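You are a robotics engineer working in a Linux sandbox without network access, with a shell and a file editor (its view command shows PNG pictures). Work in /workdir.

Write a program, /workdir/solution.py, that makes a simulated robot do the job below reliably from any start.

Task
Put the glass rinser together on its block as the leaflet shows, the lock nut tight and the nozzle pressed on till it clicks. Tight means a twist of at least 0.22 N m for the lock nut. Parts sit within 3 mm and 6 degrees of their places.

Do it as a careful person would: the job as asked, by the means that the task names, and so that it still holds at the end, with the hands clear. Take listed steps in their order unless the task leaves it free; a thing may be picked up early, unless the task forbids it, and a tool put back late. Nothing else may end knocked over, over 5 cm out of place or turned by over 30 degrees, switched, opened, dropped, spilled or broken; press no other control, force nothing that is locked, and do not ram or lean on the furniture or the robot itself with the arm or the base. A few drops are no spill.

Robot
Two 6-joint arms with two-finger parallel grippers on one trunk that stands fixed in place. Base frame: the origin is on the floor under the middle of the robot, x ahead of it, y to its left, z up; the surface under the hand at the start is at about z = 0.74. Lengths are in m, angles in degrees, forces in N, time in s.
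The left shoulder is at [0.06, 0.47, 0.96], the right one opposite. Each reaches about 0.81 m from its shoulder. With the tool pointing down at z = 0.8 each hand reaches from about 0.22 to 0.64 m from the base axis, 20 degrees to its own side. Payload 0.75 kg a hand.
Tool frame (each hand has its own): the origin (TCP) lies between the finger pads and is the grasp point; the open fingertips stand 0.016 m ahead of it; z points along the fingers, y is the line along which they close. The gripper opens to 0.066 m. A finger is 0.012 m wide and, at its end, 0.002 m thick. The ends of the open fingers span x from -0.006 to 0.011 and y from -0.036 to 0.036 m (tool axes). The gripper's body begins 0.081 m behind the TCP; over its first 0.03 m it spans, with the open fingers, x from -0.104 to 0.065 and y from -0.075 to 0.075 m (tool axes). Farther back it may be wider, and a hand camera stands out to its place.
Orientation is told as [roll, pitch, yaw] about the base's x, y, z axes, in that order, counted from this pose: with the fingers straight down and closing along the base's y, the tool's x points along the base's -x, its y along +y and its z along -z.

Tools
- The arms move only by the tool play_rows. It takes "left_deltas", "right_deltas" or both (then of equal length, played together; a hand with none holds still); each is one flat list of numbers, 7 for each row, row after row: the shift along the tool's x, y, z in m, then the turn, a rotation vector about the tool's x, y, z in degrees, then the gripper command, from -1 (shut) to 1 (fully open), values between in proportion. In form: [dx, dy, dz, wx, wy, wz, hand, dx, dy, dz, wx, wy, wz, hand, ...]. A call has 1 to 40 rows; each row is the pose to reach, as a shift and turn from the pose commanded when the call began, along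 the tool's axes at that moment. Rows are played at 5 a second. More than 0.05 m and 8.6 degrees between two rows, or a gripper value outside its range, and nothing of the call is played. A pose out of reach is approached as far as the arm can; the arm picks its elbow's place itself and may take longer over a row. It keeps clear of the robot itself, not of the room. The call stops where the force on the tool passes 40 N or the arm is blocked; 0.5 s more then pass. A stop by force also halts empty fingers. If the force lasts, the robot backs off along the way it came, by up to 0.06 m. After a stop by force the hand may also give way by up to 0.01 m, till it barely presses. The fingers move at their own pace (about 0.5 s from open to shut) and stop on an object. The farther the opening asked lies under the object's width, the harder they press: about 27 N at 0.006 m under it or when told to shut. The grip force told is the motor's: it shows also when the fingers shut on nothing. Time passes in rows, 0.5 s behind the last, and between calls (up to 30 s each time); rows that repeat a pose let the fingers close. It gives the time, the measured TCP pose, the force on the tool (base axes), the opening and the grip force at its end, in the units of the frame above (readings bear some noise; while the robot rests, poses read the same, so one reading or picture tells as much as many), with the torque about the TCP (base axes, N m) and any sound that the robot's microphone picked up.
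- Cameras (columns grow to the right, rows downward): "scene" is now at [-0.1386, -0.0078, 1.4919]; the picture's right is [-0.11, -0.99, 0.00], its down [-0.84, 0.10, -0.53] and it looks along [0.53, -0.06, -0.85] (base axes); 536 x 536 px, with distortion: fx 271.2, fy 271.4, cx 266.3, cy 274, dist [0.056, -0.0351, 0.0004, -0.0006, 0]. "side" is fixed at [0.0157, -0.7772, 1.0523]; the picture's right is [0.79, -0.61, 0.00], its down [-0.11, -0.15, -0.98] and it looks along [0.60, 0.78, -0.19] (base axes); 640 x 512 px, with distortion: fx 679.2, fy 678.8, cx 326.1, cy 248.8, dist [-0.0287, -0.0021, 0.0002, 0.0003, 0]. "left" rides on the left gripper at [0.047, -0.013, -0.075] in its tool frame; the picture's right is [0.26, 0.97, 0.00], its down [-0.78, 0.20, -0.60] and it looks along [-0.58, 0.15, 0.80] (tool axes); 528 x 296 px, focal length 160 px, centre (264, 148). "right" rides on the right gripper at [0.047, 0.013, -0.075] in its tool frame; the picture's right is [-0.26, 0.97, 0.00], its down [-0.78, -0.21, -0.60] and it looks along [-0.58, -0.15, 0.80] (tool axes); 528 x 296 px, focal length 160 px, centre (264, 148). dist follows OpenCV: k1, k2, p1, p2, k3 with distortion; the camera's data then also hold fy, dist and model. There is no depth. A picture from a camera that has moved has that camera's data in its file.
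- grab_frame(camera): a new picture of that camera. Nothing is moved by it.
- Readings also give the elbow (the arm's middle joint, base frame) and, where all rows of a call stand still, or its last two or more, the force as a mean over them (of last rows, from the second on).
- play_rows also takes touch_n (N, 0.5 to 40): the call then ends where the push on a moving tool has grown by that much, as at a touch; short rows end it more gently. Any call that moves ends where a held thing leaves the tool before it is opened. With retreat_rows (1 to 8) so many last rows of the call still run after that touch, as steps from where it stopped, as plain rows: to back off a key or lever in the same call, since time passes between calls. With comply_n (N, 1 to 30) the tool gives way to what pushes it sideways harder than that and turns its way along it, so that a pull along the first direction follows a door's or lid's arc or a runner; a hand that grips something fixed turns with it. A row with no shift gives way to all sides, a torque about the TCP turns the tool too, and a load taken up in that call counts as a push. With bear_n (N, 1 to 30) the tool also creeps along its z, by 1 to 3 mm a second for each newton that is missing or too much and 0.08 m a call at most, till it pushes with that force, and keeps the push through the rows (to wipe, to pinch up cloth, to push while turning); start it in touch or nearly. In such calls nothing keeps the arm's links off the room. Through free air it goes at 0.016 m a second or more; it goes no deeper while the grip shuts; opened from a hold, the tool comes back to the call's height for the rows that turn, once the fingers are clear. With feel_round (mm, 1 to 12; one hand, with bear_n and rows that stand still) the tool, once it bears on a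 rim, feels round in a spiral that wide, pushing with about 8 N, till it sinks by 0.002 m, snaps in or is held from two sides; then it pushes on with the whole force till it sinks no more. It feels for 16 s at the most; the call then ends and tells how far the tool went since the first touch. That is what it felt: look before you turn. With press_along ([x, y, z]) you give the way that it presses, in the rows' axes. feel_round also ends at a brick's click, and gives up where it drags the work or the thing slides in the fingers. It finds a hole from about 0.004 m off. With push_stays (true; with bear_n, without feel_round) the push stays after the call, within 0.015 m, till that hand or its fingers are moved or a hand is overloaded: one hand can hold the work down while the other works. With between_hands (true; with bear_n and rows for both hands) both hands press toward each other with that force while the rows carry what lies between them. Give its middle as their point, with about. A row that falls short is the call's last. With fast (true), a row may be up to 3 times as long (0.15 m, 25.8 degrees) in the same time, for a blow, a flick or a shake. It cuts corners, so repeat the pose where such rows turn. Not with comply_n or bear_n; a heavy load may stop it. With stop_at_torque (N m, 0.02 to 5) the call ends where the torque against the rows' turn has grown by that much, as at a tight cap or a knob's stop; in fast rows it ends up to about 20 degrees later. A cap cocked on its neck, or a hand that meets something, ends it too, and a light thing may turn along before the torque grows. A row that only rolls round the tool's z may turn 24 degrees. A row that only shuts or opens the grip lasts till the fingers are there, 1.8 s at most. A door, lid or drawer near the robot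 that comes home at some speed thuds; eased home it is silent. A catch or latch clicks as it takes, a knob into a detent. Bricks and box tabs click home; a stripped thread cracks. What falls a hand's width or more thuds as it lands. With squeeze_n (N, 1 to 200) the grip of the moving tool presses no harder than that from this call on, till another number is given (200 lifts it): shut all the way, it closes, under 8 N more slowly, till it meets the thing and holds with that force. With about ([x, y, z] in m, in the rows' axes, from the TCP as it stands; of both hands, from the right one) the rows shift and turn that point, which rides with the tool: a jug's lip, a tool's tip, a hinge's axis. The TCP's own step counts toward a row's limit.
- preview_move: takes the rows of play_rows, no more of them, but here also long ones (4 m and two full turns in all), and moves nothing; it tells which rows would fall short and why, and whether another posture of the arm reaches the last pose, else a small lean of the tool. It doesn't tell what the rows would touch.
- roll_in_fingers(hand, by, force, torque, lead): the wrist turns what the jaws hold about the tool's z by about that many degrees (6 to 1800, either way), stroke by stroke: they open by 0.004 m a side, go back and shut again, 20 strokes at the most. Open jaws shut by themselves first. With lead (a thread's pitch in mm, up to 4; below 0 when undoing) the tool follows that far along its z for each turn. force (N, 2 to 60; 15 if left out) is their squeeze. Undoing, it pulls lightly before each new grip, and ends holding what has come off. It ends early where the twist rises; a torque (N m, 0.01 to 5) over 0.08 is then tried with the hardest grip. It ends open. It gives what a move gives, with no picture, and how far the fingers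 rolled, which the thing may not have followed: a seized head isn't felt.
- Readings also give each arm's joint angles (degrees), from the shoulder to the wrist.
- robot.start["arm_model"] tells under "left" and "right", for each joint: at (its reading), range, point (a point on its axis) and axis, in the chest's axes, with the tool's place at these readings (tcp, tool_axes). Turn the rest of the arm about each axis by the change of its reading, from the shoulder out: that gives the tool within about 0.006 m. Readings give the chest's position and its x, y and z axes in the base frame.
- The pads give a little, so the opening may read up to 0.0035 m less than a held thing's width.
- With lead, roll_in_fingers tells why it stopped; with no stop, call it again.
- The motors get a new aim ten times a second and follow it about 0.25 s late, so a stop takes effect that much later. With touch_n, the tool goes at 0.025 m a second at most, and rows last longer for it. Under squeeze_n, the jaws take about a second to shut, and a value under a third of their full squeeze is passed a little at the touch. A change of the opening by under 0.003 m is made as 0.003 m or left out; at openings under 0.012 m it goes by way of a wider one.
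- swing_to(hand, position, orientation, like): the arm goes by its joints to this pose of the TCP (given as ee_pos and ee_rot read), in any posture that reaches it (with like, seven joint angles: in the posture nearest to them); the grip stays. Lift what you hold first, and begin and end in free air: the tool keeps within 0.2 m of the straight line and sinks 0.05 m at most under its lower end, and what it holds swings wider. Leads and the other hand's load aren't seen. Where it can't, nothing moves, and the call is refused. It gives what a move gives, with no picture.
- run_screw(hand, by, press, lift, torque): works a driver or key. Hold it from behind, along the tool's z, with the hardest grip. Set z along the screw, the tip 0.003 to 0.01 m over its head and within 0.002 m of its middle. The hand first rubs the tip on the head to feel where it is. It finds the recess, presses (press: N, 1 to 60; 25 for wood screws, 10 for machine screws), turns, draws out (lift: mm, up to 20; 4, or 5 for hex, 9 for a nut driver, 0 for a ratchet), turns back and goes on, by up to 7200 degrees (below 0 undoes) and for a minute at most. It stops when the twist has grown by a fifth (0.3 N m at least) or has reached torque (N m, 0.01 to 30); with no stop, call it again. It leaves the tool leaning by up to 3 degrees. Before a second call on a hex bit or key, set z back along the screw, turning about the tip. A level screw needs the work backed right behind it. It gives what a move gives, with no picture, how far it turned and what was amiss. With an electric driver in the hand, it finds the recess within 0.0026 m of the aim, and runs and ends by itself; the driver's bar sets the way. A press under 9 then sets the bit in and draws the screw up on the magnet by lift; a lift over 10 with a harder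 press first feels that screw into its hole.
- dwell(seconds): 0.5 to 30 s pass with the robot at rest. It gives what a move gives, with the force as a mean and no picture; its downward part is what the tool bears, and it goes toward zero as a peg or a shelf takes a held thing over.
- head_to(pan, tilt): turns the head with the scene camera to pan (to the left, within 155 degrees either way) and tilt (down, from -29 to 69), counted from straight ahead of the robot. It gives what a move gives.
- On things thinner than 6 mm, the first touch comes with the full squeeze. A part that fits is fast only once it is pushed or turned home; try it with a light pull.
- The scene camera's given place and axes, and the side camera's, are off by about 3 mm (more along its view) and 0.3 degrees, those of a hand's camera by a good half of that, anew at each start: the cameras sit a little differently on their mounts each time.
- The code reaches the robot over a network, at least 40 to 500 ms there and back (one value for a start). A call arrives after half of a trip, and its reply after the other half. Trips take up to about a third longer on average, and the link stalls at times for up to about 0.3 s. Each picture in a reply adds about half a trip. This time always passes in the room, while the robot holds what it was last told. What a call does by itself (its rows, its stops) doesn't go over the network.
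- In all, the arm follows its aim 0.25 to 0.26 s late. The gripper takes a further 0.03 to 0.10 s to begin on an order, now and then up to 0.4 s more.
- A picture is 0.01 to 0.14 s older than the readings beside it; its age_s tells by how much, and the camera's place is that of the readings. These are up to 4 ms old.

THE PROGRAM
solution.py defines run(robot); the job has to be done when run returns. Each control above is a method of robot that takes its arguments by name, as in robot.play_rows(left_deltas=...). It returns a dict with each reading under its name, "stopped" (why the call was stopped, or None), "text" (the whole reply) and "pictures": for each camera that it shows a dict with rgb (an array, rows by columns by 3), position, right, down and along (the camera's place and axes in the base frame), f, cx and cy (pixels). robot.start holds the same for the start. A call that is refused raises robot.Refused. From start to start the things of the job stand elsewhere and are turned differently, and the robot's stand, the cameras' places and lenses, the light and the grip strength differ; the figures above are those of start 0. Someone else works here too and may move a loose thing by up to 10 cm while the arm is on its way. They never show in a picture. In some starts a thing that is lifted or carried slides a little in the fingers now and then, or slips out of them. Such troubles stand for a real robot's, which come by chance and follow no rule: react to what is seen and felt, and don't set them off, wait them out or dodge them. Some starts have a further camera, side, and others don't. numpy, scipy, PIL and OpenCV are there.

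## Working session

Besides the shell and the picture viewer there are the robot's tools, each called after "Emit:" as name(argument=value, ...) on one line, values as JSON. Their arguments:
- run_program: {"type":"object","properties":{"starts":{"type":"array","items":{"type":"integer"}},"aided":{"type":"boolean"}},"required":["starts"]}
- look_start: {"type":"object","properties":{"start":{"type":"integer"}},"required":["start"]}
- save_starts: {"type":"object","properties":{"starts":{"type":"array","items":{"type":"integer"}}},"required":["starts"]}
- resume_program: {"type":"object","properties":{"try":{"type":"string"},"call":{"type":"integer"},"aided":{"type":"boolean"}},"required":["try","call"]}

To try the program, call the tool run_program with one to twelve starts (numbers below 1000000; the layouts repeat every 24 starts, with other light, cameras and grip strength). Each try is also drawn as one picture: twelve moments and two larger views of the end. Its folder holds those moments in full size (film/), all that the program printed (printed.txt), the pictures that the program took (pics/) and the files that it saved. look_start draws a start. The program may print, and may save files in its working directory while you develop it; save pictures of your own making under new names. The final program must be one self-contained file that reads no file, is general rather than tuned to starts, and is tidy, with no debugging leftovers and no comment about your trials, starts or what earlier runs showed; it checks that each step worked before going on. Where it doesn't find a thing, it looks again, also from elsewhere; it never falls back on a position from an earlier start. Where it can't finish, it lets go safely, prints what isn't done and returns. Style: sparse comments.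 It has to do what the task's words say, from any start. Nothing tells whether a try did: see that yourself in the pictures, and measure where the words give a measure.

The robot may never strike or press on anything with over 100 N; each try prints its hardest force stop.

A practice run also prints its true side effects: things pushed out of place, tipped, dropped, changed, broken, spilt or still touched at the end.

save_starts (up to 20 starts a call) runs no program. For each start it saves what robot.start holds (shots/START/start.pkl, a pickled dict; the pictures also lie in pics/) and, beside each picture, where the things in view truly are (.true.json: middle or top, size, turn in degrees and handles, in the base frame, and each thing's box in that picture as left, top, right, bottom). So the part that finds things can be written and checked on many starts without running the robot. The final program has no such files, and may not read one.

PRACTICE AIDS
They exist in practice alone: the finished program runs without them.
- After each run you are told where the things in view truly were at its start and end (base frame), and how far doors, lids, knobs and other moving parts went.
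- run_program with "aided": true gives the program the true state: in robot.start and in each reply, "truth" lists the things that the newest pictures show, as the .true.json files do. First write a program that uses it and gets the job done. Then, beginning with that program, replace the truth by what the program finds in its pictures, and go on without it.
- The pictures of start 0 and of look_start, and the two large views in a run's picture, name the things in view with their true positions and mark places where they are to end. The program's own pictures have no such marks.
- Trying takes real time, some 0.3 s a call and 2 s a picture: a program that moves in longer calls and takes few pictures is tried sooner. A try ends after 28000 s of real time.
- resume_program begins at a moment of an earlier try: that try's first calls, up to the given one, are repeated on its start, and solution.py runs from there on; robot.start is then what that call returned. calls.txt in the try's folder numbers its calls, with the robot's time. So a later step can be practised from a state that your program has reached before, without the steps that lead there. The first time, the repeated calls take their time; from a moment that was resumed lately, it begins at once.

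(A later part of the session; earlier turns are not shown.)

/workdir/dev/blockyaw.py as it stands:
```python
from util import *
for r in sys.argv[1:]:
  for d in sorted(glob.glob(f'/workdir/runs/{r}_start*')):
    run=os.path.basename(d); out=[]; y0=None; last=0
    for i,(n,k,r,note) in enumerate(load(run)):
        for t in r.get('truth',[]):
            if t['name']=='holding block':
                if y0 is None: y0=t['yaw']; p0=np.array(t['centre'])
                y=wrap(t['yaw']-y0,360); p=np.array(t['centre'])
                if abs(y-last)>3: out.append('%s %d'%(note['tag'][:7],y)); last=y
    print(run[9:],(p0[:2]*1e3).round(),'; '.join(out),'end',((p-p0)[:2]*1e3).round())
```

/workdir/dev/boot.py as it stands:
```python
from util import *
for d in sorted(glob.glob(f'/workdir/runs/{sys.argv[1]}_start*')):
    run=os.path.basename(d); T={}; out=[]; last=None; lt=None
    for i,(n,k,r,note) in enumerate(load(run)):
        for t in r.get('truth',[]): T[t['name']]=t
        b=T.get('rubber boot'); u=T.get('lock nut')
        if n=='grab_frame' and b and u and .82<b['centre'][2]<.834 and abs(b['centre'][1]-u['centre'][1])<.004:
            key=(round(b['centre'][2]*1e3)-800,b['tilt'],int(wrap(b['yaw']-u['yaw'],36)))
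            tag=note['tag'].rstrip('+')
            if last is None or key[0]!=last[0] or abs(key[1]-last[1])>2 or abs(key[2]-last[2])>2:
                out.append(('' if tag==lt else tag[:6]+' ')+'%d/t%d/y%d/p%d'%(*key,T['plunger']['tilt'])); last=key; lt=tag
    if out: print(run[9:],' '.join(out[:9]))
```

Emit:
run_program(starts=[84,87,90,92,93,95,96,97,98,99,100,101], aided=true)

```text
start 84: the program ran to its end; ended at 2642 s after 1792 calls; force stops 0; side effects: none; picture: runs/045_start84/film.png
truly, at the start (base frame, m): holding block middle [0.496, -0.068, 0.76], turned -85.0 degrees; valve body middle [0.454, 0.323, 0.765], turned -111.0 degrees; valve ball middle [0.492, 0.159, 0.75], turned 134.0 degrees; valve spring middle [0.563, 0.229, 0.753], turned 156.0 degrees; plunger middle [0.527, 0.314, 0.767], turned 16.0 degrees; rubber seal middle [0.538, 0.157, 0.755], turned -90.0 degrees; drip dish middle [0.593, -0.315, 0.754], turned -90.0 degrees; fibre washer middle [0.538, 0.079, 0.754], turned -90.0 degrees; rubber boot middle [0.511, 0.259, 0.752], turned -90.0 degrees; press star middle [0.472, -0.223, 0.76], turned -90.0 degrees; lock nut middle [0.648, 0.216, 0.75], turned 85.0 degrees; spray nozzle middle [0.463, -0.335, 0.756], turned -90.0 degrees; parts tray middle [0.538, 0.155, 0.748], turned -90.0 degrees; parts tray middle [0.538, -0.275, 0.751], turned -90.0 degrees
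truly, at the end (base frame, m): holding block middle [0.347, 0.002, 0.76], turned -84.0 degrees; valve body middle [0.347, 0.002, 0.791], turned -147.0 degrees; valve ball middle [0.346, 0.001, 0.776], turned 91.0 degrees; valve spring middle [0.348, 0.001, 0.791], turned -26.0 degrees; plunger middle [0.348, 0.001, 0.827], turned -142.0 degrees; rubber seal middle [0.348, 0.002, 0.798], turned -159.0 degrees; drip dish middle [0.348, 0.002, 0.81], turned -60.0 degrees; fibre washer middle [0.348, 0.001, 0.805], turned -70.0 degrees; rubber boot middle [0.347, 0.002, 0.824], turned -60.0 degrees; press star middle [0.472, -0.223, 0.76], turned -90.0 degrees; lock nut middle [0.347, 0.002, 0.813], turned 16.0 degrees; spray nozzle middle [0.463, -0.335, 0.756], turned -90.0 degrees; parts tray middle [0.538, -0.275, 0.751], turned -90.0 degrees; parts tray middle [0.538, 0.155, 0.748], turned -90.0 degrees
Stopped: the boot does not turn. Not done: seat the boot, fit the star, fit the nozzle, stand the nozzle upright, put the block back

start 87: the program ran to its end; ended at 2647 s after 1726 calls; force stops 0; side effects: none; picture: runs/045_start87/film.png
truly, at the start (base frame, m): holding block middle [0.487, -0.057, 0.76], turned -90.0 degrees; valve body middle [0.458, 0.323, 0.765], turned -132.0 degrees; valve ball middle [0.605, 0.219, 0.75], turned 35.0 degrees; valve spring middle [0.52, 0.262, 0.753], turned 34.0 degrees; plunger middle [0.64, 0.323, 0.767], turned -133.0 degrees; rubber seal middle [0.538, 0.157, 0.755], turned -90.0 degrees; drip dish middle [0.583, -0.326, 0.754], turned -96.0 degrees; fibre washer middle [0.538, 0.079, 0.754], turned -90.0 degrees; rubber boot middle [0.624, 0.09, 0.752], turned -174.0 degrees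; press star middle [0.471, -0.223, 0.76], turned -96.0 degrees; lock nut middle [0.55, 0.311, 0.746], turned 80.0 degrees; spray nozzle middle [0.451, -0.333, 0.756], turned -96.0 degrees; parts tray middle [0.532, -0.281, 0.751], turned -96.0 degrees; parts tray middle [0.538, 0.155, 0.748], turned -90.0 degrees
truly, at the end (base frame, m): holding block middle [0.336, 0.004, 0.76], turned -93.0 degrees; valve body middle [0.336, 0.004, 0.791], turned -149.0 degrees; valve ball middle [0.336, 0.005, 0.776], turned -43.0 degrees; valve spring middle [0.337, 0.004, 0.791], turned -146.0 degrees; plunger middle [0.337, 0.004, 0.827], turned -27.0 degrees; rubber seal middle [0.337, 0.004, 0.798], turned -151.0 degrees; drip dish middle [0.337, 0.004, 0.81], turned -86.0 degrees; fibre washer middle [0.337, 0.004, 0.805], turned -50.0 degrees; rubber boot middle [0.336, 0.004, 0.824], turned -168.0 degrees; press star middle [0.471, -0.223, 0.76], turned -96.0 degrees; lock nut middle [0.336, 0.004, 0.813], turned 44.0 degrees; spray nozzle middle [0.451, -0.333, 0.756], turned -96.0 degrees; parts tray middle [0.532, -0.281, 0.751], turned -96.0 degrees; parts tray middle [0.538, 0.155, 0.748], turned -90.0 degrees
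Stopped: the boot does not turn. Not done: seat the boot, fit the star, fit the nozzle, stand the nozzle upright, put the block back

start 90: the program ran to its end; ended at 1245 s after 696 calls; force stops 0; side effects: none; picture: runs/045_start90/film.png
truly, at the start (base frame, m): holding block middle [0.452, -0.068, 0.76], turned 83.0 degrees; valve body middle [0.468, 0.183, 0.769], turned 97.0 degrees; valve spring middle [0.412, 0.263, 0.753], turned 162.0 degrees; plunger middle [0.516, 0.295, 0.767], turned 116.0 degrees; rubber seal middle [0.538, 0.157, 0.755], turned -90.0 degrees; drip dish middle [0.593, -0.315, 0.754], turned -90.0 degrees; fibre washer middle [0.538, 0.079, 0.754], turned -90.0 degrees; rubber boot middle [0.651, 0.184, 0.752], turned -45.0 degrees; press star middle [0.472, -0.223, 0.76], turned -90.0 degrees; lock nut middle [0.615, 0.251, 0.75], turned 164.0 degrees; spray nozzle middle [0.463, -0.335, 0.756], turned -90.0 degrees; parts tray middle [0.538, -0.275, 0.751], turned -90.0 degrees; parts tray middle [0.538, 0.155, 0.748], turned -90.0 degrees
truly, at the end (base frame, m): holding block middle [0.347, -0.004, 0.76], turned 73.0 degrees; valve body middle [0.347, -0.005, 0.791], turned 73.0 degrees; valve spring middle [0.346, -0.005, 0.791], turned -151.0 degrees; plunger middle [0.348, -0.004, 0.827], turned 43.0 degrees; rubber seal middle [0.347, -0.004, 0.798], turned -151.0 degrees; drip dish middle [0.347, -0.006, 0.81], turned -52.0 degrees; fibre washer middle [0.345, 0.291, 0.741], turned -117.0 degrees; rubber boot middle [0.651, 0.184, 0.752], turned -45.0 degrees; press star middle [0.472, -0.223, 0.76], turned -90.0 degrees; lock nut middle [0.615, 0.251, 0.75], turned 164.0 degrees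; spray nozzle middle [0.463, -0.335, 0.756], turned -90.0 degrees; parts tray middle [0.538, -0.275, 0.751], turned -90.0 degrees; parts tray middle [0.538, 0.155, 0.748], turned -90.0 degrees
Stopped: the washer catches on the body. Not done: fit the washer, fit the nut, tighten the nut, fit the boot, seat the boot, fit the star, fit the nozzle, stand the nozzle upright, put the block back

start 92: the program ran to its end; ended at 2958 s after 1803 calls; force stops 0; side effects: none; picture: runs/045_start92/film.png
truly, at the start (base frame, m): holding block middle [0.543, -0.016, 0.76], turned 169.0 degrees; valve body middle [0.458, 0.135, 0.769], turned -90.0 degrees; valve ball middle [0.458, 0.329, 0.758], turned -11.0 degrees; valve spring middle [0.421, 0.194, 0.753], turned -111.0 degrees; plunger middle [0.426, 0.274, 0.771], turned -5.0 degrees; rubber seal middle [0.538, 0.207, 0.755], turned -90.0 degrees; drip dish middle [0.593, -0.265, 0.754], turned -90.0 degrees; fibre washer middle [0.538, 0.129, 0.754], turned -90.0 degrees; rubber boot middle [0.623, 0.192, 0.752], turned -143.0 degrees; press star middle [0.472, -0.173, 0.76], turned -90.0 degrees; lock nut middle [0.611, 0.308, 0.75], turned 95.0 degrees; spray nozzle middle [0.463, -0.285, 0.756], turned -90.0 degrees; parts tray middle [0.538, 0.205, 0.748], turned -90.0 degrees; parts tray middle [0.538, -0.225, 0.751], turned -90.0 degrees
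truly, at the end (base frame, m): holding block middle [0.34, 0.008, 0.76], turned -172.0 degrees; valve body middle [0.34, 0.008, 0.791], turned -115.0 degrees; valve ball middle [0.341, 0.007, 0.776], turned 127.0 degrees; valve spring middle [0.339, 0.008, 0.791], turned 163.0 degrees; plunger middle [0.339, 0.008, 0.827], turned -59.0 degrees; rubber seal middle [0.339, 0.007, 0.798], turned -153.0 degrees; drip dish middle [0.339, 0.009, 0.81], turned -59.0 degrees; fibre washer middle [0.339, 0.008, 0.805], turned -65.0 degrees; rubber boot middle [0.34, 0.008, 0.824], turned -176.0 degrees; press star middle [0.472, -0.173, 0.76], turned -90.0 degrees; lock nut middle [0.34, 0.008, 0.813], turned 116.0 degrees; spray nozzle middle [0.463, -0.285, 0.756], turned -90.0 degrees; parts tray middle [0.538, -0.225, 0.751], turned -90.0 degrees; parts tray middle [0.538, 0.205, 0.748], turned -90.0 degrees
Stopped: the boot does not turn. Not done: seat the boot, fit the star, fit the nozzle, stand the nozzle upright, put the block back

start 93: the program ran to its end; ended at 1427 s after 766 calls; force stops 0; side effects: none; picture: runs/045_start93/film.png
truly, at the start (base frame, m): holding block middle [0.502, -0.011, 0.76], turned -92.0 degrees; valve body middle [0.458, 0.135, 0.769], turned -90.0 degrees; valve ball middle [0.629, 0.276, 0.75], turned -70.0 degrees; valve spring middle [0.415, 0.224, 0.753], turned -108.0 degrees; plunger middle [0.498, 0.365, 0.767], turned -9.0 degrees; rubber seal middle [0.538, 0.207, 0.755], turned -90.0 degrees; drip dish middle [0.592, -0.272, 0.754], turned -95.0 degrees; fibre washer middle [0.538, 0.129, 0.754], turned -90.0 degrees; rubber boot middle [0.608, 0.212, 0.752], turned 78.0 degrees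; press star middle [0.48, -0.17, 0.76], turned -95.0 degrees; lock nut middle [0.57, 0.367, 0.746], turned 172.0 degrees; spray nozzle middle [0.461, -0.28, 0.756], turned -95.0 degrees; parts tray middle [0.538, 0.205, 0.748], turned -90.0 degrees; parts tray middle [0.541, -0.227, 0.751], turned -95.0 degrees
truly, at the end (base frame, m): holding block middle [0.492, 0.006, 0.76], turned -95.0 degrees; valve body middle [0.492, 0.006, 0.791], turned -95.0 degrees; valve ball middle [0.492, 0.004, 0.776], turned -109.0 degrees; valve spring middle [0.491, 0.005, 0.791], turned 148.0 degrees; plunger middle [0.492, 0.007, 0.827], turned -99.0 degrees; rubber seal middle [0.492, 0.006, 0.798], turned 168.0 degrees; drip dish middle [0.492, 0.006, 0.81], turned -49.0 degrees; fibre washer middle [0.492, 0.005, 0.805], turned -57.0 degrees; rubber boot middle [0.492, 0.007, 0.827], turned 54.0 degrees; press star middle [0.495, 0.006, 0.84], turned -30.0 degrees; lock nut middle [0.492, 0.006, 0.813], turned 113.0 degrees; spray nozzle middle [0.492, 0.008, 0.856], turned -51.0 degrees; parts tray middle [0.541, -0.227, 0.751], turned -95.0 degrees; parts tray middle [0.538, 0.205, 0.748], turned -90.0 degrees

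start 95: the program ran to its end; ended at 2810 s after 1713 calls; force stops 0; side effects: none; picture: runs/045_start95/film.png
truly, at the start (base frame, m): holding block middle [0.487, -0.006, 0.76], turned -85.0 degrees; valve body middle [0.423, 0.18, 0.769], turned 134.0 degrees; valve ball middle [0.657, 0.222, 0.75], turned 145.0 degrees; valve spring middle [0.477, 0.293, 0.753], turned -41.0 degrees; plunger middle [0.547, 0.366, 0.767], turned 88.0 degrees; rubber seal middle [0.538, 0.207, 0.755], turned -90.0 degrees; drip dish middle [0.591, -0.258, 0.754], turned -90.0 degrees; fibre washer middle [0.538, 0.129, 0.754], turned -90.0 degrees; rubber boot middle [0.601, 0.28, 0.752], turned 76.0 degrees; press star middle [0.47, -0.167, 0.76], turned -90.0 degrees; lock nut middle [0.598, 0.175, 0.75], turned -95.0 degrees; spray nozzle middle [0.461, -0.278, 0.756], turned -90.0 degrees; parts tray middle [0.538, 0.205, 0.748], turned -90.0 degrees; parts tray middle [0.536, -0.218, 0.751], turned -90.0 degrees
truly, at the end (base frame, m): holding block middle [0.343, 0.005, 0.76], turned -87.0 degrees; valve body middle [0.343, 0.005, 0.791], turned 89.0 degrees; valve ball middle [0.343, 0.003, 0.776], turned 2.0 degrees; valve spring middle [0.343, 0.005, 0.791], turned -116.0 degrees; plunger middle [0.343, 0.005, 0.827], turned 17.0 degrees; rubber seal middle [0.343, 0.005, 0.798], turned -152.0 degrees; drip dish middle [0.342, 0.005, 0.81], turned -54.0 degrees; fibre washer middle [0.343, 0.005, 0.805], turned -65.0 degrees; rubber boot middle [0.343, 0.005, 0.826], turned 39.0 degrees; press star middle [0.47, -0.167, 0.76], turned -90.0 degrees; lock nut middle [0.343, 0.005, 0.813], turned -136.0 degrees; spray nozzle middle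 [0.461, -0.278, 0.756], turned -90.0 degrees; parts tray middle [0.536, -0.218, 0.751], turned -90.0 degrees; parts tray middle [0.538, 0.205, 0.748], turned -90.0 degrees
Stopped: the boot does not turn. Not done: seat the boot, fit the star, fit the nozzle, stand the nozzle upright, put the block back

start 96: the program ran to its end; ended at 2805 s after 1745 calls; force stops 0; side effects: none; picture: runs/045_start96/film.png
truly, at the start (base frame, m): holding block middle [0.502, -0.051, 0.76], turned -92.0 degrees; valve body middle [0.458, 0.085, 0.769], turned -90.0 degrees; valve ball middle [0.579, 0.32, 0.746], turned -176.0 degrees; valve spring middle [0.523, 0.303, 0.749], turned -96.0 degrees; plunger middle [0.443, 0.169, 0.771], turned 10.0 degrees; rubber seal middle [0.538, 0.157, 0.755], turned -90.0 degrees; drip dish middle [0.599, -0.31, 0.754], turned -92.0 degrees; fibre washer middle [0.538, 0.079, 0.754], turned -90.0 degrees; rubber boot middle [0.437, 0.263, 0.752], turned -60.0 degrees; press star middle [0.482, -0.213, 0.76], turned -92.0 degrees; lock nut middle [0.643, 0.244, 0.75], turned -95.0 degrees; spray nozzle middle [0.469, -0.325, 0.756], turned -92.0 degrees; parts tray middle [0.546, -0.267, 0.751], turned -92.0 degrees; parts tray middle [0.538, 0.155, 0.748], turned -90.0 degrees
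truly, at the end (base frame, m): holding block middle [0.34, 0.009, 0.76], turned -94.0 degrees; valve body middle [0.34, 0.009, 0.791], turned -91.0 degrees; valve ball middle [0.339, 0.01, 0.776], turned 99.0 degrees; valve spring middle [0.34, 0.009, 0.791], turned 48.0 degrees; plunger middle [0.34, 0.008, 0.827], turned -170.0 degrees; rubber seal middle [0.339, 0.009, 0.798], turned -83.0 degrees; drip dish middle [0.34, 0.008, 0.81], turned -44.0 degrees; fibre washer middle [0.34, 0.009, 0.805], turned -63.0 degrees; rubber boot middle [0.34, 0.009, 0.824], turned -14.0 degrees; press star middle [0.482, -0.213, 0.76], turned -92.0 degrees; lock nut middle [0.34, 0.009, 0.813], turned -127.0 degrees; spray nozzle middle [0.469, -0.325, 0.756], turned -92.0 degrees; parts tray middle [0.546, -0.267, 0.751], turned -92.0 degrees; parts tray middle [0.538, 0.155, 0.748], turned -90.0 degrees
Stopped: the boot does not turn. Not done: seat the boot, fit the star, fit the nozzle, stand the nozzle upright, put the block back

start 97: the program ran to its end; ended at 2380 s after 1536 calls; force stops 0; side effects: none; picture: runs/045_start97/film.png
truly, at the start (base frame, m): holding block middle [0.511, 0.049, 0.76], turned -92.0 degrees; valve body middle [0.477, 0.183, 0.769], turned -56.0 degrees; valve ball middle [0.582, 0.268, 0.75], turned -23.0 degrees; valve spring middle [0.559, 0.423, 0.749], turned 87.0 degrees; plunger middle [0.423, 0.304, 0.771], turned 132.0 degrees; rubber seal middle [0.538, 0.257, 0.755], turned -90.0 degrees; drip dish middle [0.594, -0.2, 0.754], turned -88.0 degrees; fibre washer middle [0.538, 0.179, 0.754], turned -90.0 degrees; rubber boot middle [0.396, 0.396, 0.748], turned 135.0 degrees; press star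 middle [0.47, -0.113, 0.76], turned -88.0 degrees; lock nut middle [0.579, 0.339, 0.75], turned -144.0 degrees; spray nozzle middle [0.465, -0.225, 0.756], turned -88.0 degrees; parts tray middle [0.538, -0.162, 0.751], turned -88.0 degrees; parts tray middle [0.538, 0.255, 0.748], turned -90.0 degrees
truly, at the end (base frame, m): holding block middle [0.507, 0.034, 0.76], turned -94.0 degrees; valve body middle [0.506, 0.034, 0.791], turned -94.0 degrees; valve ball middle [0.505, 0.036, 0.776], turned -70.0 degrees; valve spring middle [0.507, 0.035, 0.791], turned -153.0 degrees; plunger middle [0.507, 0.034, 0.827], turned -151.0 degrees; rubber seal middle [0.506, 0.035, 0.798], turned -153.0 degrees; drip dish middle [0.506, 0.034, 0.81], turned -35.0 degrees; fibre washer middle [0.506, 0.035, 0.805], turned -63.0 degrees; rubber boot middle [0.506, 0.034, 0.824], turned 80.0 degrees; press star middle [0.511, 0.032, 0.839], turned -22.0 degrees; lock nut middle [0.506, 0.034, 0.813], turned 152.0 degrees; spray nozzle middle [0.508, 0.033, 0.856], turned -68.0 degrees; parts tray middle [0.538, 0.255, 0.748], turned -90.0 degrees; parts tray middle [0.538, -0.162, 0.751], turned -88.0 degrees

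start 98: the program ran to its end; ended at 2612 s after 1684 calls; force stops 0; side effects: none; picture: runs/045_start98/film.png
truly, at the start (base frame, m): holding block middle [0.483, 0.09, 0.76], turned 11.0 degrees; valve body middle [0.591, 0.405, 0.769], turned 143.0 degrees; valve ball middle [0.495, 0.394, 0.75], turned 151.0 degrees; valve spring middle [0.447, 0.243, 0.753], turned 145.0 degrees; plunger middle [0.653, 0.234, 0.771], turned -23.0 degrees; rubber seal middle [0.538, 0.307, 0.755], turned -90.0 degrees; drip dish middle [0.599, -0.169, 0.754], turned -89.0 degrees; fibre washer middle [0.538, 0.229, 0.754], turned -90.0 degrees; rubber boot middle [0.643, 0.324, 0.752], turned -95.0 degrees; press star middle [0.477, -0.079, 0.76], turned -89.0 degrees; lock nut middle [0.468, 0.47, 0.746], turned -30.0 degrees; spray nozzle middle [0.47, -0.191, 0.756], turned -89.0 degrees; parts tray middle [0.538, 0.305, 0.748], turned -90.0 degrees; parts tray middle [0.544, -0.13, 0.751], turned -89.0 degrees
truly, at the end (base frame, m): holding block middle [0.344, 0.009, 0.76], turned 11.0 degrees; valve body middle [0.344, 0.009, 0.791], turned 74.0 degrees; valve ball middle [0.345, 0.008, 0.776], turned 72.0 degrees; valve spring middle [0.345, 0.01, 0.791], turned 66.0 degrees; plunger middle [0.344, 0.01, 0.827], turned -97.0 degrees; rubber seal middle [0.344, 0.009, 0.798], turned -147.0 degrees; drip dish middle [0.345, 0.01, 0.81], turned -26.0 degrees; fibre washer middle [0.344, 0.01, 0.805], turned -58.0 degrees; rubber boot middle [0.344, 0.009, 0.824], turned -131.0 degrees; press star middle [0.477, -0.079, 0.76], turned -89.0 degrees; lock nut middle [0.344, 0.009, 0.813], turned -99.0 degrees; spray nozzle middle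 [0.47, -0.191, 0.756], turned -89.0 degrees; parts tray middle [0.538, 0.305, 0.748], turned -90.0 degrees; parts tray middle [0.544, -0.13, 0.751], turned -89.0 degrees
Stopped: the boot does not turn. Not done: seat the boot, fit the star, fit the nozzle, stand the nozzle upright, put the block back

start 99: the program ran to its end; ended at 2757 s after 1782 calls; force stops 0; side effects: none; picture: runs/045_start99/film.png
truly, at the start (base frame, m): holding block middle [0.462, 0.035, 0.76], turned -87.0 degrees; valve body middle [0.629, 0.265, 0.769], turned 142.0 degrees; valve ball middle [0.44, 0.286, 0.75], turned 61.0 degrees; valve spring middle [0.613, 0.202, 0.753], turned -159.0 degrees; plunger middle [0.61, 0.367, 0.771], turned 166.0 degrees; rubber seal middle [0.538, 0.257, 0.755], turned -90.0 degrees; drip dish middle [0.601, -0.216, 0.754], turned -87.0 degrees; fibre washer middle [0.538, 0.179, 0.754], turned -90.0 degrees; rubber boot middle [0.449, 0.419, 0.748], turned -179.0 degrees; press star middle [0.476, -0.13, 0.76], turned -87.0 degrees; lock nut middle [0.616, 0.423, 0.746], turned 20.0 degrees; spray nozzle middle [0.472, -0.242, 0.756], turned -87.0 degrees; parts tray middle [0.538, 0.255, 0.748], turned -90.0 degrees; parts tray middle [0.544, -0.178, 0.751], turned -87.0 degrees
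truly, at the end (base frame, m): holding block middle [0.343, 0.005, 0.76], turned -87.0 degrees; valve body middle [0.343, 0.005, 0.791], turned 90.0 degrees; valve ball middle [0.342, 0.006, 0.776], turned -18.0 degrees; valve spring middle [0.343, 0.004, 0.791], turned 51.0 degrees; plunger middle [0.343, 0.005, 0.827], turned 6.0 degrees; rubber seal middle [0.343, 0.006, 0.798], turned -157.0 degrees; drip dish middle [0.343, 0.005, 0.81], turned -32.0 degrees; fibre washer middle [0.343, 0.005, 0.805], turned -79.0 degrees; rubber boot middle [0.343, 0.005, 0.824], turned 127.0 degrees; press star middle [0.476, -0.13, 0.76], turned -87.0 degrees; lock nut middle [0.343, 0.005, 0.813], turned -49.0 degrees; spray nozzle middle [0.472, -0.242, 0.756], turned -87.0 degrees; parts tray middle [0.538, 0.255, 0.748], turned -90.0 degrees; parts tray middle [0.544, -0.178, 0.751], turned -87.0 degrees
Stopped: the boot does not turn. Not done: seat the boot, fit the star, fit the nozzle, stand the nozzle upright, put the block back

start 100: the program ran to its end; ended at 1099 s after 572 calls; force stops 0; side effects: none; picture: runs/045_start100/film.png
truly, at the start (base frame, m): holding block middle [0.529, 0.097, 0.76], turned 100.0 degrees; valve body middle [0.439, 0.231, 0.769], turned -18.0 degrees; valve ball middle [0.417, 0.315, 0.75], turned 58.0 degrees; valve spring middle [0.498, 0.405, 0.753], turned -155.0 degrees; plunger middle [0.611, 0.34, 0.771], turned -175.0 degrees; rubber seal middle [0.538, 0.307, 0.755], turned -90.0 degrees; drip dish middle [0.593, -0.165, 0.754], turned -90.0 degrees; fibre washer middle [0.538, 0.229, 0.754], turned -90.0 degrees; rubber boot middle [0.472, 0.468, 0.748], turned -173.0 degrees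; press star middle [0.472, -0.073, 0.76], turned -90.0 degrees; lock nut middle [0.608, 0.277, 0.75], turned 61.0 degrees; spray nozzle middle [0.463, -0.185, 0.756], turned -90.0 degrees; parts tray middle [0.538, 0.305, 0.748], turned -90.0 degrees; parts tray middle [0.538, -0.125, 0.751], turned -90.0 degrees; glass rinser leaflet middle [0.811, 0.186, 0.873], turned -88.0 degrees
truly, at the end (base frame, m): holding block middle [0.343, 0.009, 0.76], turned 124.0 degrees; valve body middle [0.343, 0.008, 0.791], turned -56.0 degrees; valve ball middle [0.342, 0.007, 0.776], turned -54.0 degrees; valve spring middle [0.343, 0.008, 0.791], turned -175.0 degrees; plunger middle [0.344, 0.008, 0.827], turned 157.0 degrees; rubber seal middle [0.343, 0.009, 0.812], turned -160.0 degrees; drip dish middle [0.594, -0.166, 0.754], turned -90.0 degrees; fibre washer middle [0.538, 0.229, 0.754], turned -90.0 degrees; rubber boot middle [0.472, 0.468, 0.748], turned -173.0 degrees; press star middle [0.473, -0.074, 0.76], turned -90.0 degrees; lock nut middle [0.608, 0.277, 0.75], turned 61.0 degrees; spray nozzle middle [0.464, -0.186, 0.756], turned -90.0 degrees; parts tray middle [0.538, 0.305, 0.748], turned -90.0 degrees; parts tray middle [0.539, -0.126, 0.751], turned -90.0 degrees
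Stopped: the seal is nowhere to be seen. Not done: fit the seal, fit the dish, fit the washer, fit the nut, tighten the nut, fit the boot, seat the boot, fit the star, fit the nozzle, stand the nozzle upright, put the block back

start 101: the program ran to its end; ended at 1314 s after 658 calls; force stops 0; side effects: none; picture: runs/045_start101/film.png
truly, at the start (base frame, m): holding block middle [0.513, 0.04, 0.76], turned -90.0 degrees; valve body middle [0.488, 0.326, 0.769], turned 148.0 degrees; valve ball middle [0.478, 0.184, 0.75], turned 66.0 degrees; valve spring middle [0.664, 0.255, 0.753], turned 102.0 degrees; plunger middle [0.499, 0.428, 0.767], turned -4.0 degrees; rubber seal middle [0.538, 0.257, 0.755], turned -90.0 degrees; drip dish middle [0.593, -0.206, 0.754], turned -91.0 degrees; fibre washer middle [0.538, 0.179, 0.754], turned -90.0 degrees; rubber boot middle [0.556, 0.424, 0.748], turned -40.0 degrees; press star middle [0.474, -0.112, 0.76], turned -91.0 degrees; lock nut middle [0.63, 0.317, 0.75], turned 159.0 degrees; spray nozzle middle [0.462, -0.223, 0.756], turned -91.0 degrees; parts tray middle [0.538, 0.255, 0.748], turned -90.0 degrees; parts tray middle [0.539, -0.165, 0.751], turned -91.0 degrees
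truly, at the end (base frame, m): holding block middle [0.508, 0.026, 0.76], turned -84.0 degrees; valve body middle [0.507, 0.026, 0.791], turned 96.0 degrees; valve ball middle [0.507, 0.026, 0.776], turned 44.0 degrees; valve spring middle [0.508, 0.025, 0.791], turned 126.0 degrees; plunger middle [0.247, 0.166, 0.776], turned 155.0 degrees; rubber seal middle [0.507, 0.026, 0.798], turned -155.0 degrees; drip dish middle [0.507, 0.025, 0.81], turned -59.0 degrees; fibre washer middle [0.507, 0.026, 0.805], turned -64.0 degrees; rubber boot middle [0.507, 0.025, 0.824], turned -108.0 degrees; press star middle [0.252, 0.174, 0.766], turned 109.0 degrees; lock nut middle [0.507, 0.026, 0.813], turned 108.0 degrees; spray nozzle middle [0.262, 0.177, 0.752], turned 150.0 degrees; parts tray middle [0.538, 0.255, 0.748], turned -90.0 degrees; parts tray middle [0.539, -0.165, 0.751], turned -91.0 degrees
```

```bash
cd /workdir/dev; python3 sum.py 045 420; python3 blockyaw.py 045; python3 boot.py 045
```

```text
== 84 (L12) wall 3555 sim 2641.6 | Stopped: the boot does not turn. Not done: seat the boot, fit the star, fit the nozzle, stand the nozzle uprig
   CAUGHT washer x5; CAUGHT boot; seat_the_boot: the boot does not turn x5
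== 87 (L15) wall 3434 sim 2646.8 | Stopped: the boot does not turn. Not done: seat the boot, fit the star, fit the nozzle, stand the nozzle uprig
   dish_held ! 242 stopped in row 5 (right hand): the held thing left the tool; the c; dish_held: stopped in row 5 (right hand): the held thing le; seat_the_boot: the boot does not turn x5
== 90 (L18) wall 1712 sim 1245.2 | Stopped: the washer catches on the body. Not done: fit the washer, fit the nut, tighten the nut, fit the boot,
   CAUGHT washer x8; washer_held: the washer catches on the body; CAUGHT washer x8; washer_held+: the washer catches on the body; CAUGHT washer x8; washer_held++: the washer catches on the body; CAUGHT washer x8; washer_held+++: the washer catches on the body; CAUGHT washer x8; washer_held++++: the washer catches on the body
== 92 (L20) wall 3827 sim 2957.6 | Stopped: the boot does not turn. Not done: seat the boot, fit the star, fit the nozzle, stand the nozzle uprig
   CAUGHT body x2; CAUGHT washer; seat_the_boot: the boot does not turn x5
== 93 (L21) wall 1968 sim 1427.1 | 
   CAUGHT seal; seal_held ! 212 left hand out of reach, approached as far as the arm can: row 1 (r; CAUGHT seal x7; seal_held: the seal catches on the body; CAUGHT seal; search x3; put_the_block_back ! 758 right hand out of reach, approached as far as the arm can: row 31 
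== 95 (L23) wall 3639 sim 2810.0 | Stopped: the boot does not turn. Not done: seat the boot, fit the star, fit the nozzle, stand the nozzle uprig
   CAUGHT body x3; CAUGHT plunger; CAUGHT boot; seat_the_boot: the boot does not turn x5
== 96 (L0) wall 3676 sim 2804.9 | Stopped: the boot does not turn. Not done: seat the boot, fit the star, fit the nozzle, stand the nozzle uprig
   CAUGHT boot; seat_the_boot: the boot does not turn x5
== 97 (L1) wall 3214 sim 2379.5 | 
   CAUGHT body x2; CAUGHT dish; CAUGHT boot x2; seat_the_boot: the boot does not turn x3; nosnap; put_the_block_back ! 1528 left hand out of reach, approached as far as the arm can: row 30 
== 98 (L2) wall 3409 sim 2612.2 | Stopped: the boot does not turn. Not done: seat the boot, fit the star, fit the nozzle, stand the nozzle uprig
   CAUGHT body; seat_the_boot: the boot does not turn x5
== 99 (L3) wall 3716 sim 2756.8 | Stopped: the boot does not turn. Not done: seat the boot, fit the star, fit the nozzle, stand the nozzle uprig
   CAUGHT body x2; CAUGHT seal; CAUGHT washer x2; seat_the_boot: the boot does not turn x5
== 100 (L4) wall 1427 sim 1098.7 | Stopped: the seal is nowhere to be seen. Not done: fit the seal, fit the dish, fit the washer, fit the nut, ti
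   CAUGHT body x8; body_held: the body catches on the block; CAUGHT body x8; body_held+: the body catches on the block; CAUGHT seal x8; seal_held ! 451 stopped in row 6 (left hand): the held thing left the tool; the co; seal_held: stopped in row 6 (left hand): the held thing lef; search x21
== 101 (L5) wall 1863 sim 1314.1 | 
   spring: the spring has been moved; CAUGHT washer; nosnap x2; click: the nozzle is not on the plunger; put_the_block_back ! 650 left hand out of reach, approached as far as the arm can: row 30 (
100 [529.  97.] bring_t 22 end [-186.  -88.]
101 [513.  40.] bring_t 6 end [ -5. -14.]
84 [496. -68.] bring_t 4 end [-149.   70.]
87 [487. -57.]  end [-151.   61.]
90 [452. -68.] bring_t -9 end [-105.   64.]
92 [543. -16.] bring_t 18 end [-203.   24.]
93 [502. -11.] bring_t -5 end [-10.  17.]
95 [487.  -6.] tighten -5; seat_th -1 end [-144.   11.]
96 [502. -51.]  end [-162.   60.]
97 [511.  49.]  end [ -4. -15.]
98 [483.  90.]  end [-139.  -81.]
99 [462.  35.]  end [-119.  -30.]
101 boot_h 31/t5/y-18/p2 27/t0/y17/p2 seat_t 27/t0/y-18/p1 27/t0/y14/p3 click 27/t6/y12/p3 nozzle 27/t17/y6/p17 27/t16/y2/p17 28/t24/y1/p27 stand_ 24/t0/y0/p143
84 boot_h 31/t2/y-3/p3 26/t8/y-3/p2 seat_t 24/t0/y-1/p2 24/t0/y-4/p2 24/t0/y0/p2 24/t0/y-3/p2 24/t0/y0/p2
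87 boot_h 32/t2/y4/p3 26/t6/y5/p0 seat_t 24/t0/y0/p1 24/t0/y3/p2 24/t0/y0/p2 24/t0/y3/p2 24/t0/y0/p1 24/t0/y3/p2 24/t0/y0/p2
92 boot_h 27/t7/y-11/p2 seat_t 27/t0/y-7/p3 24/t0/y0/p1 24/t0/y3/p2 24/t0/y0/p2 24/t0/y3/p2 24/t0/y0/p1 24/t0/y-3/p2
93 boot_h 30/t1/y16/p3 27/t0/y16/p3 seat_t 27/t5/y16/p1 star_h 27/t0/y15/p3
95 boot_h 33/t2/y1/p3 25/t7/y-2/p2 seat_t 24/t0/y-1/p2 24/t0/y2/p1 24/t0/y-1/p2
96 boot_h 24/t0/y0/p1 seat_t 24/t0/y3/p2 24/t0/y0/p2 24/t0/y-3/p1 24/t0/y0/p1 24/t0/y-3/p2 24/t0/y0/p2
97 boot_h 33/t2/y7/p4 27/t7/y7/p1 seat_t 26/t8/y5/p1 25/t7/y2/p3 24/t0/y0/p3 24/t0/y3/p2 24/t0/y-1/p2 24/t0/y3/p2 24/t0/y0/p2
98 boot_h 33/t2/y0/p3 27/t0/y0/p3 seat_t 26/t7/y-1/p1 24/t0/y0/p2 24/t0/y3/p2 24/t0/y0/p2 24/t0/y-3/p2 24/t0/y0/p1 24/t0/y-4/p2
99 boot_h 32/t2/y-4/p2 26/t7/y-3/p1 seat_t 24/t0/y-1/p2 24/t0/y2/p2 24/t0/y-2/p2 24/t0/y2/p2 24/t0/y-1/p2 24/t0/y3/p2 24/t0/y0/p2
```

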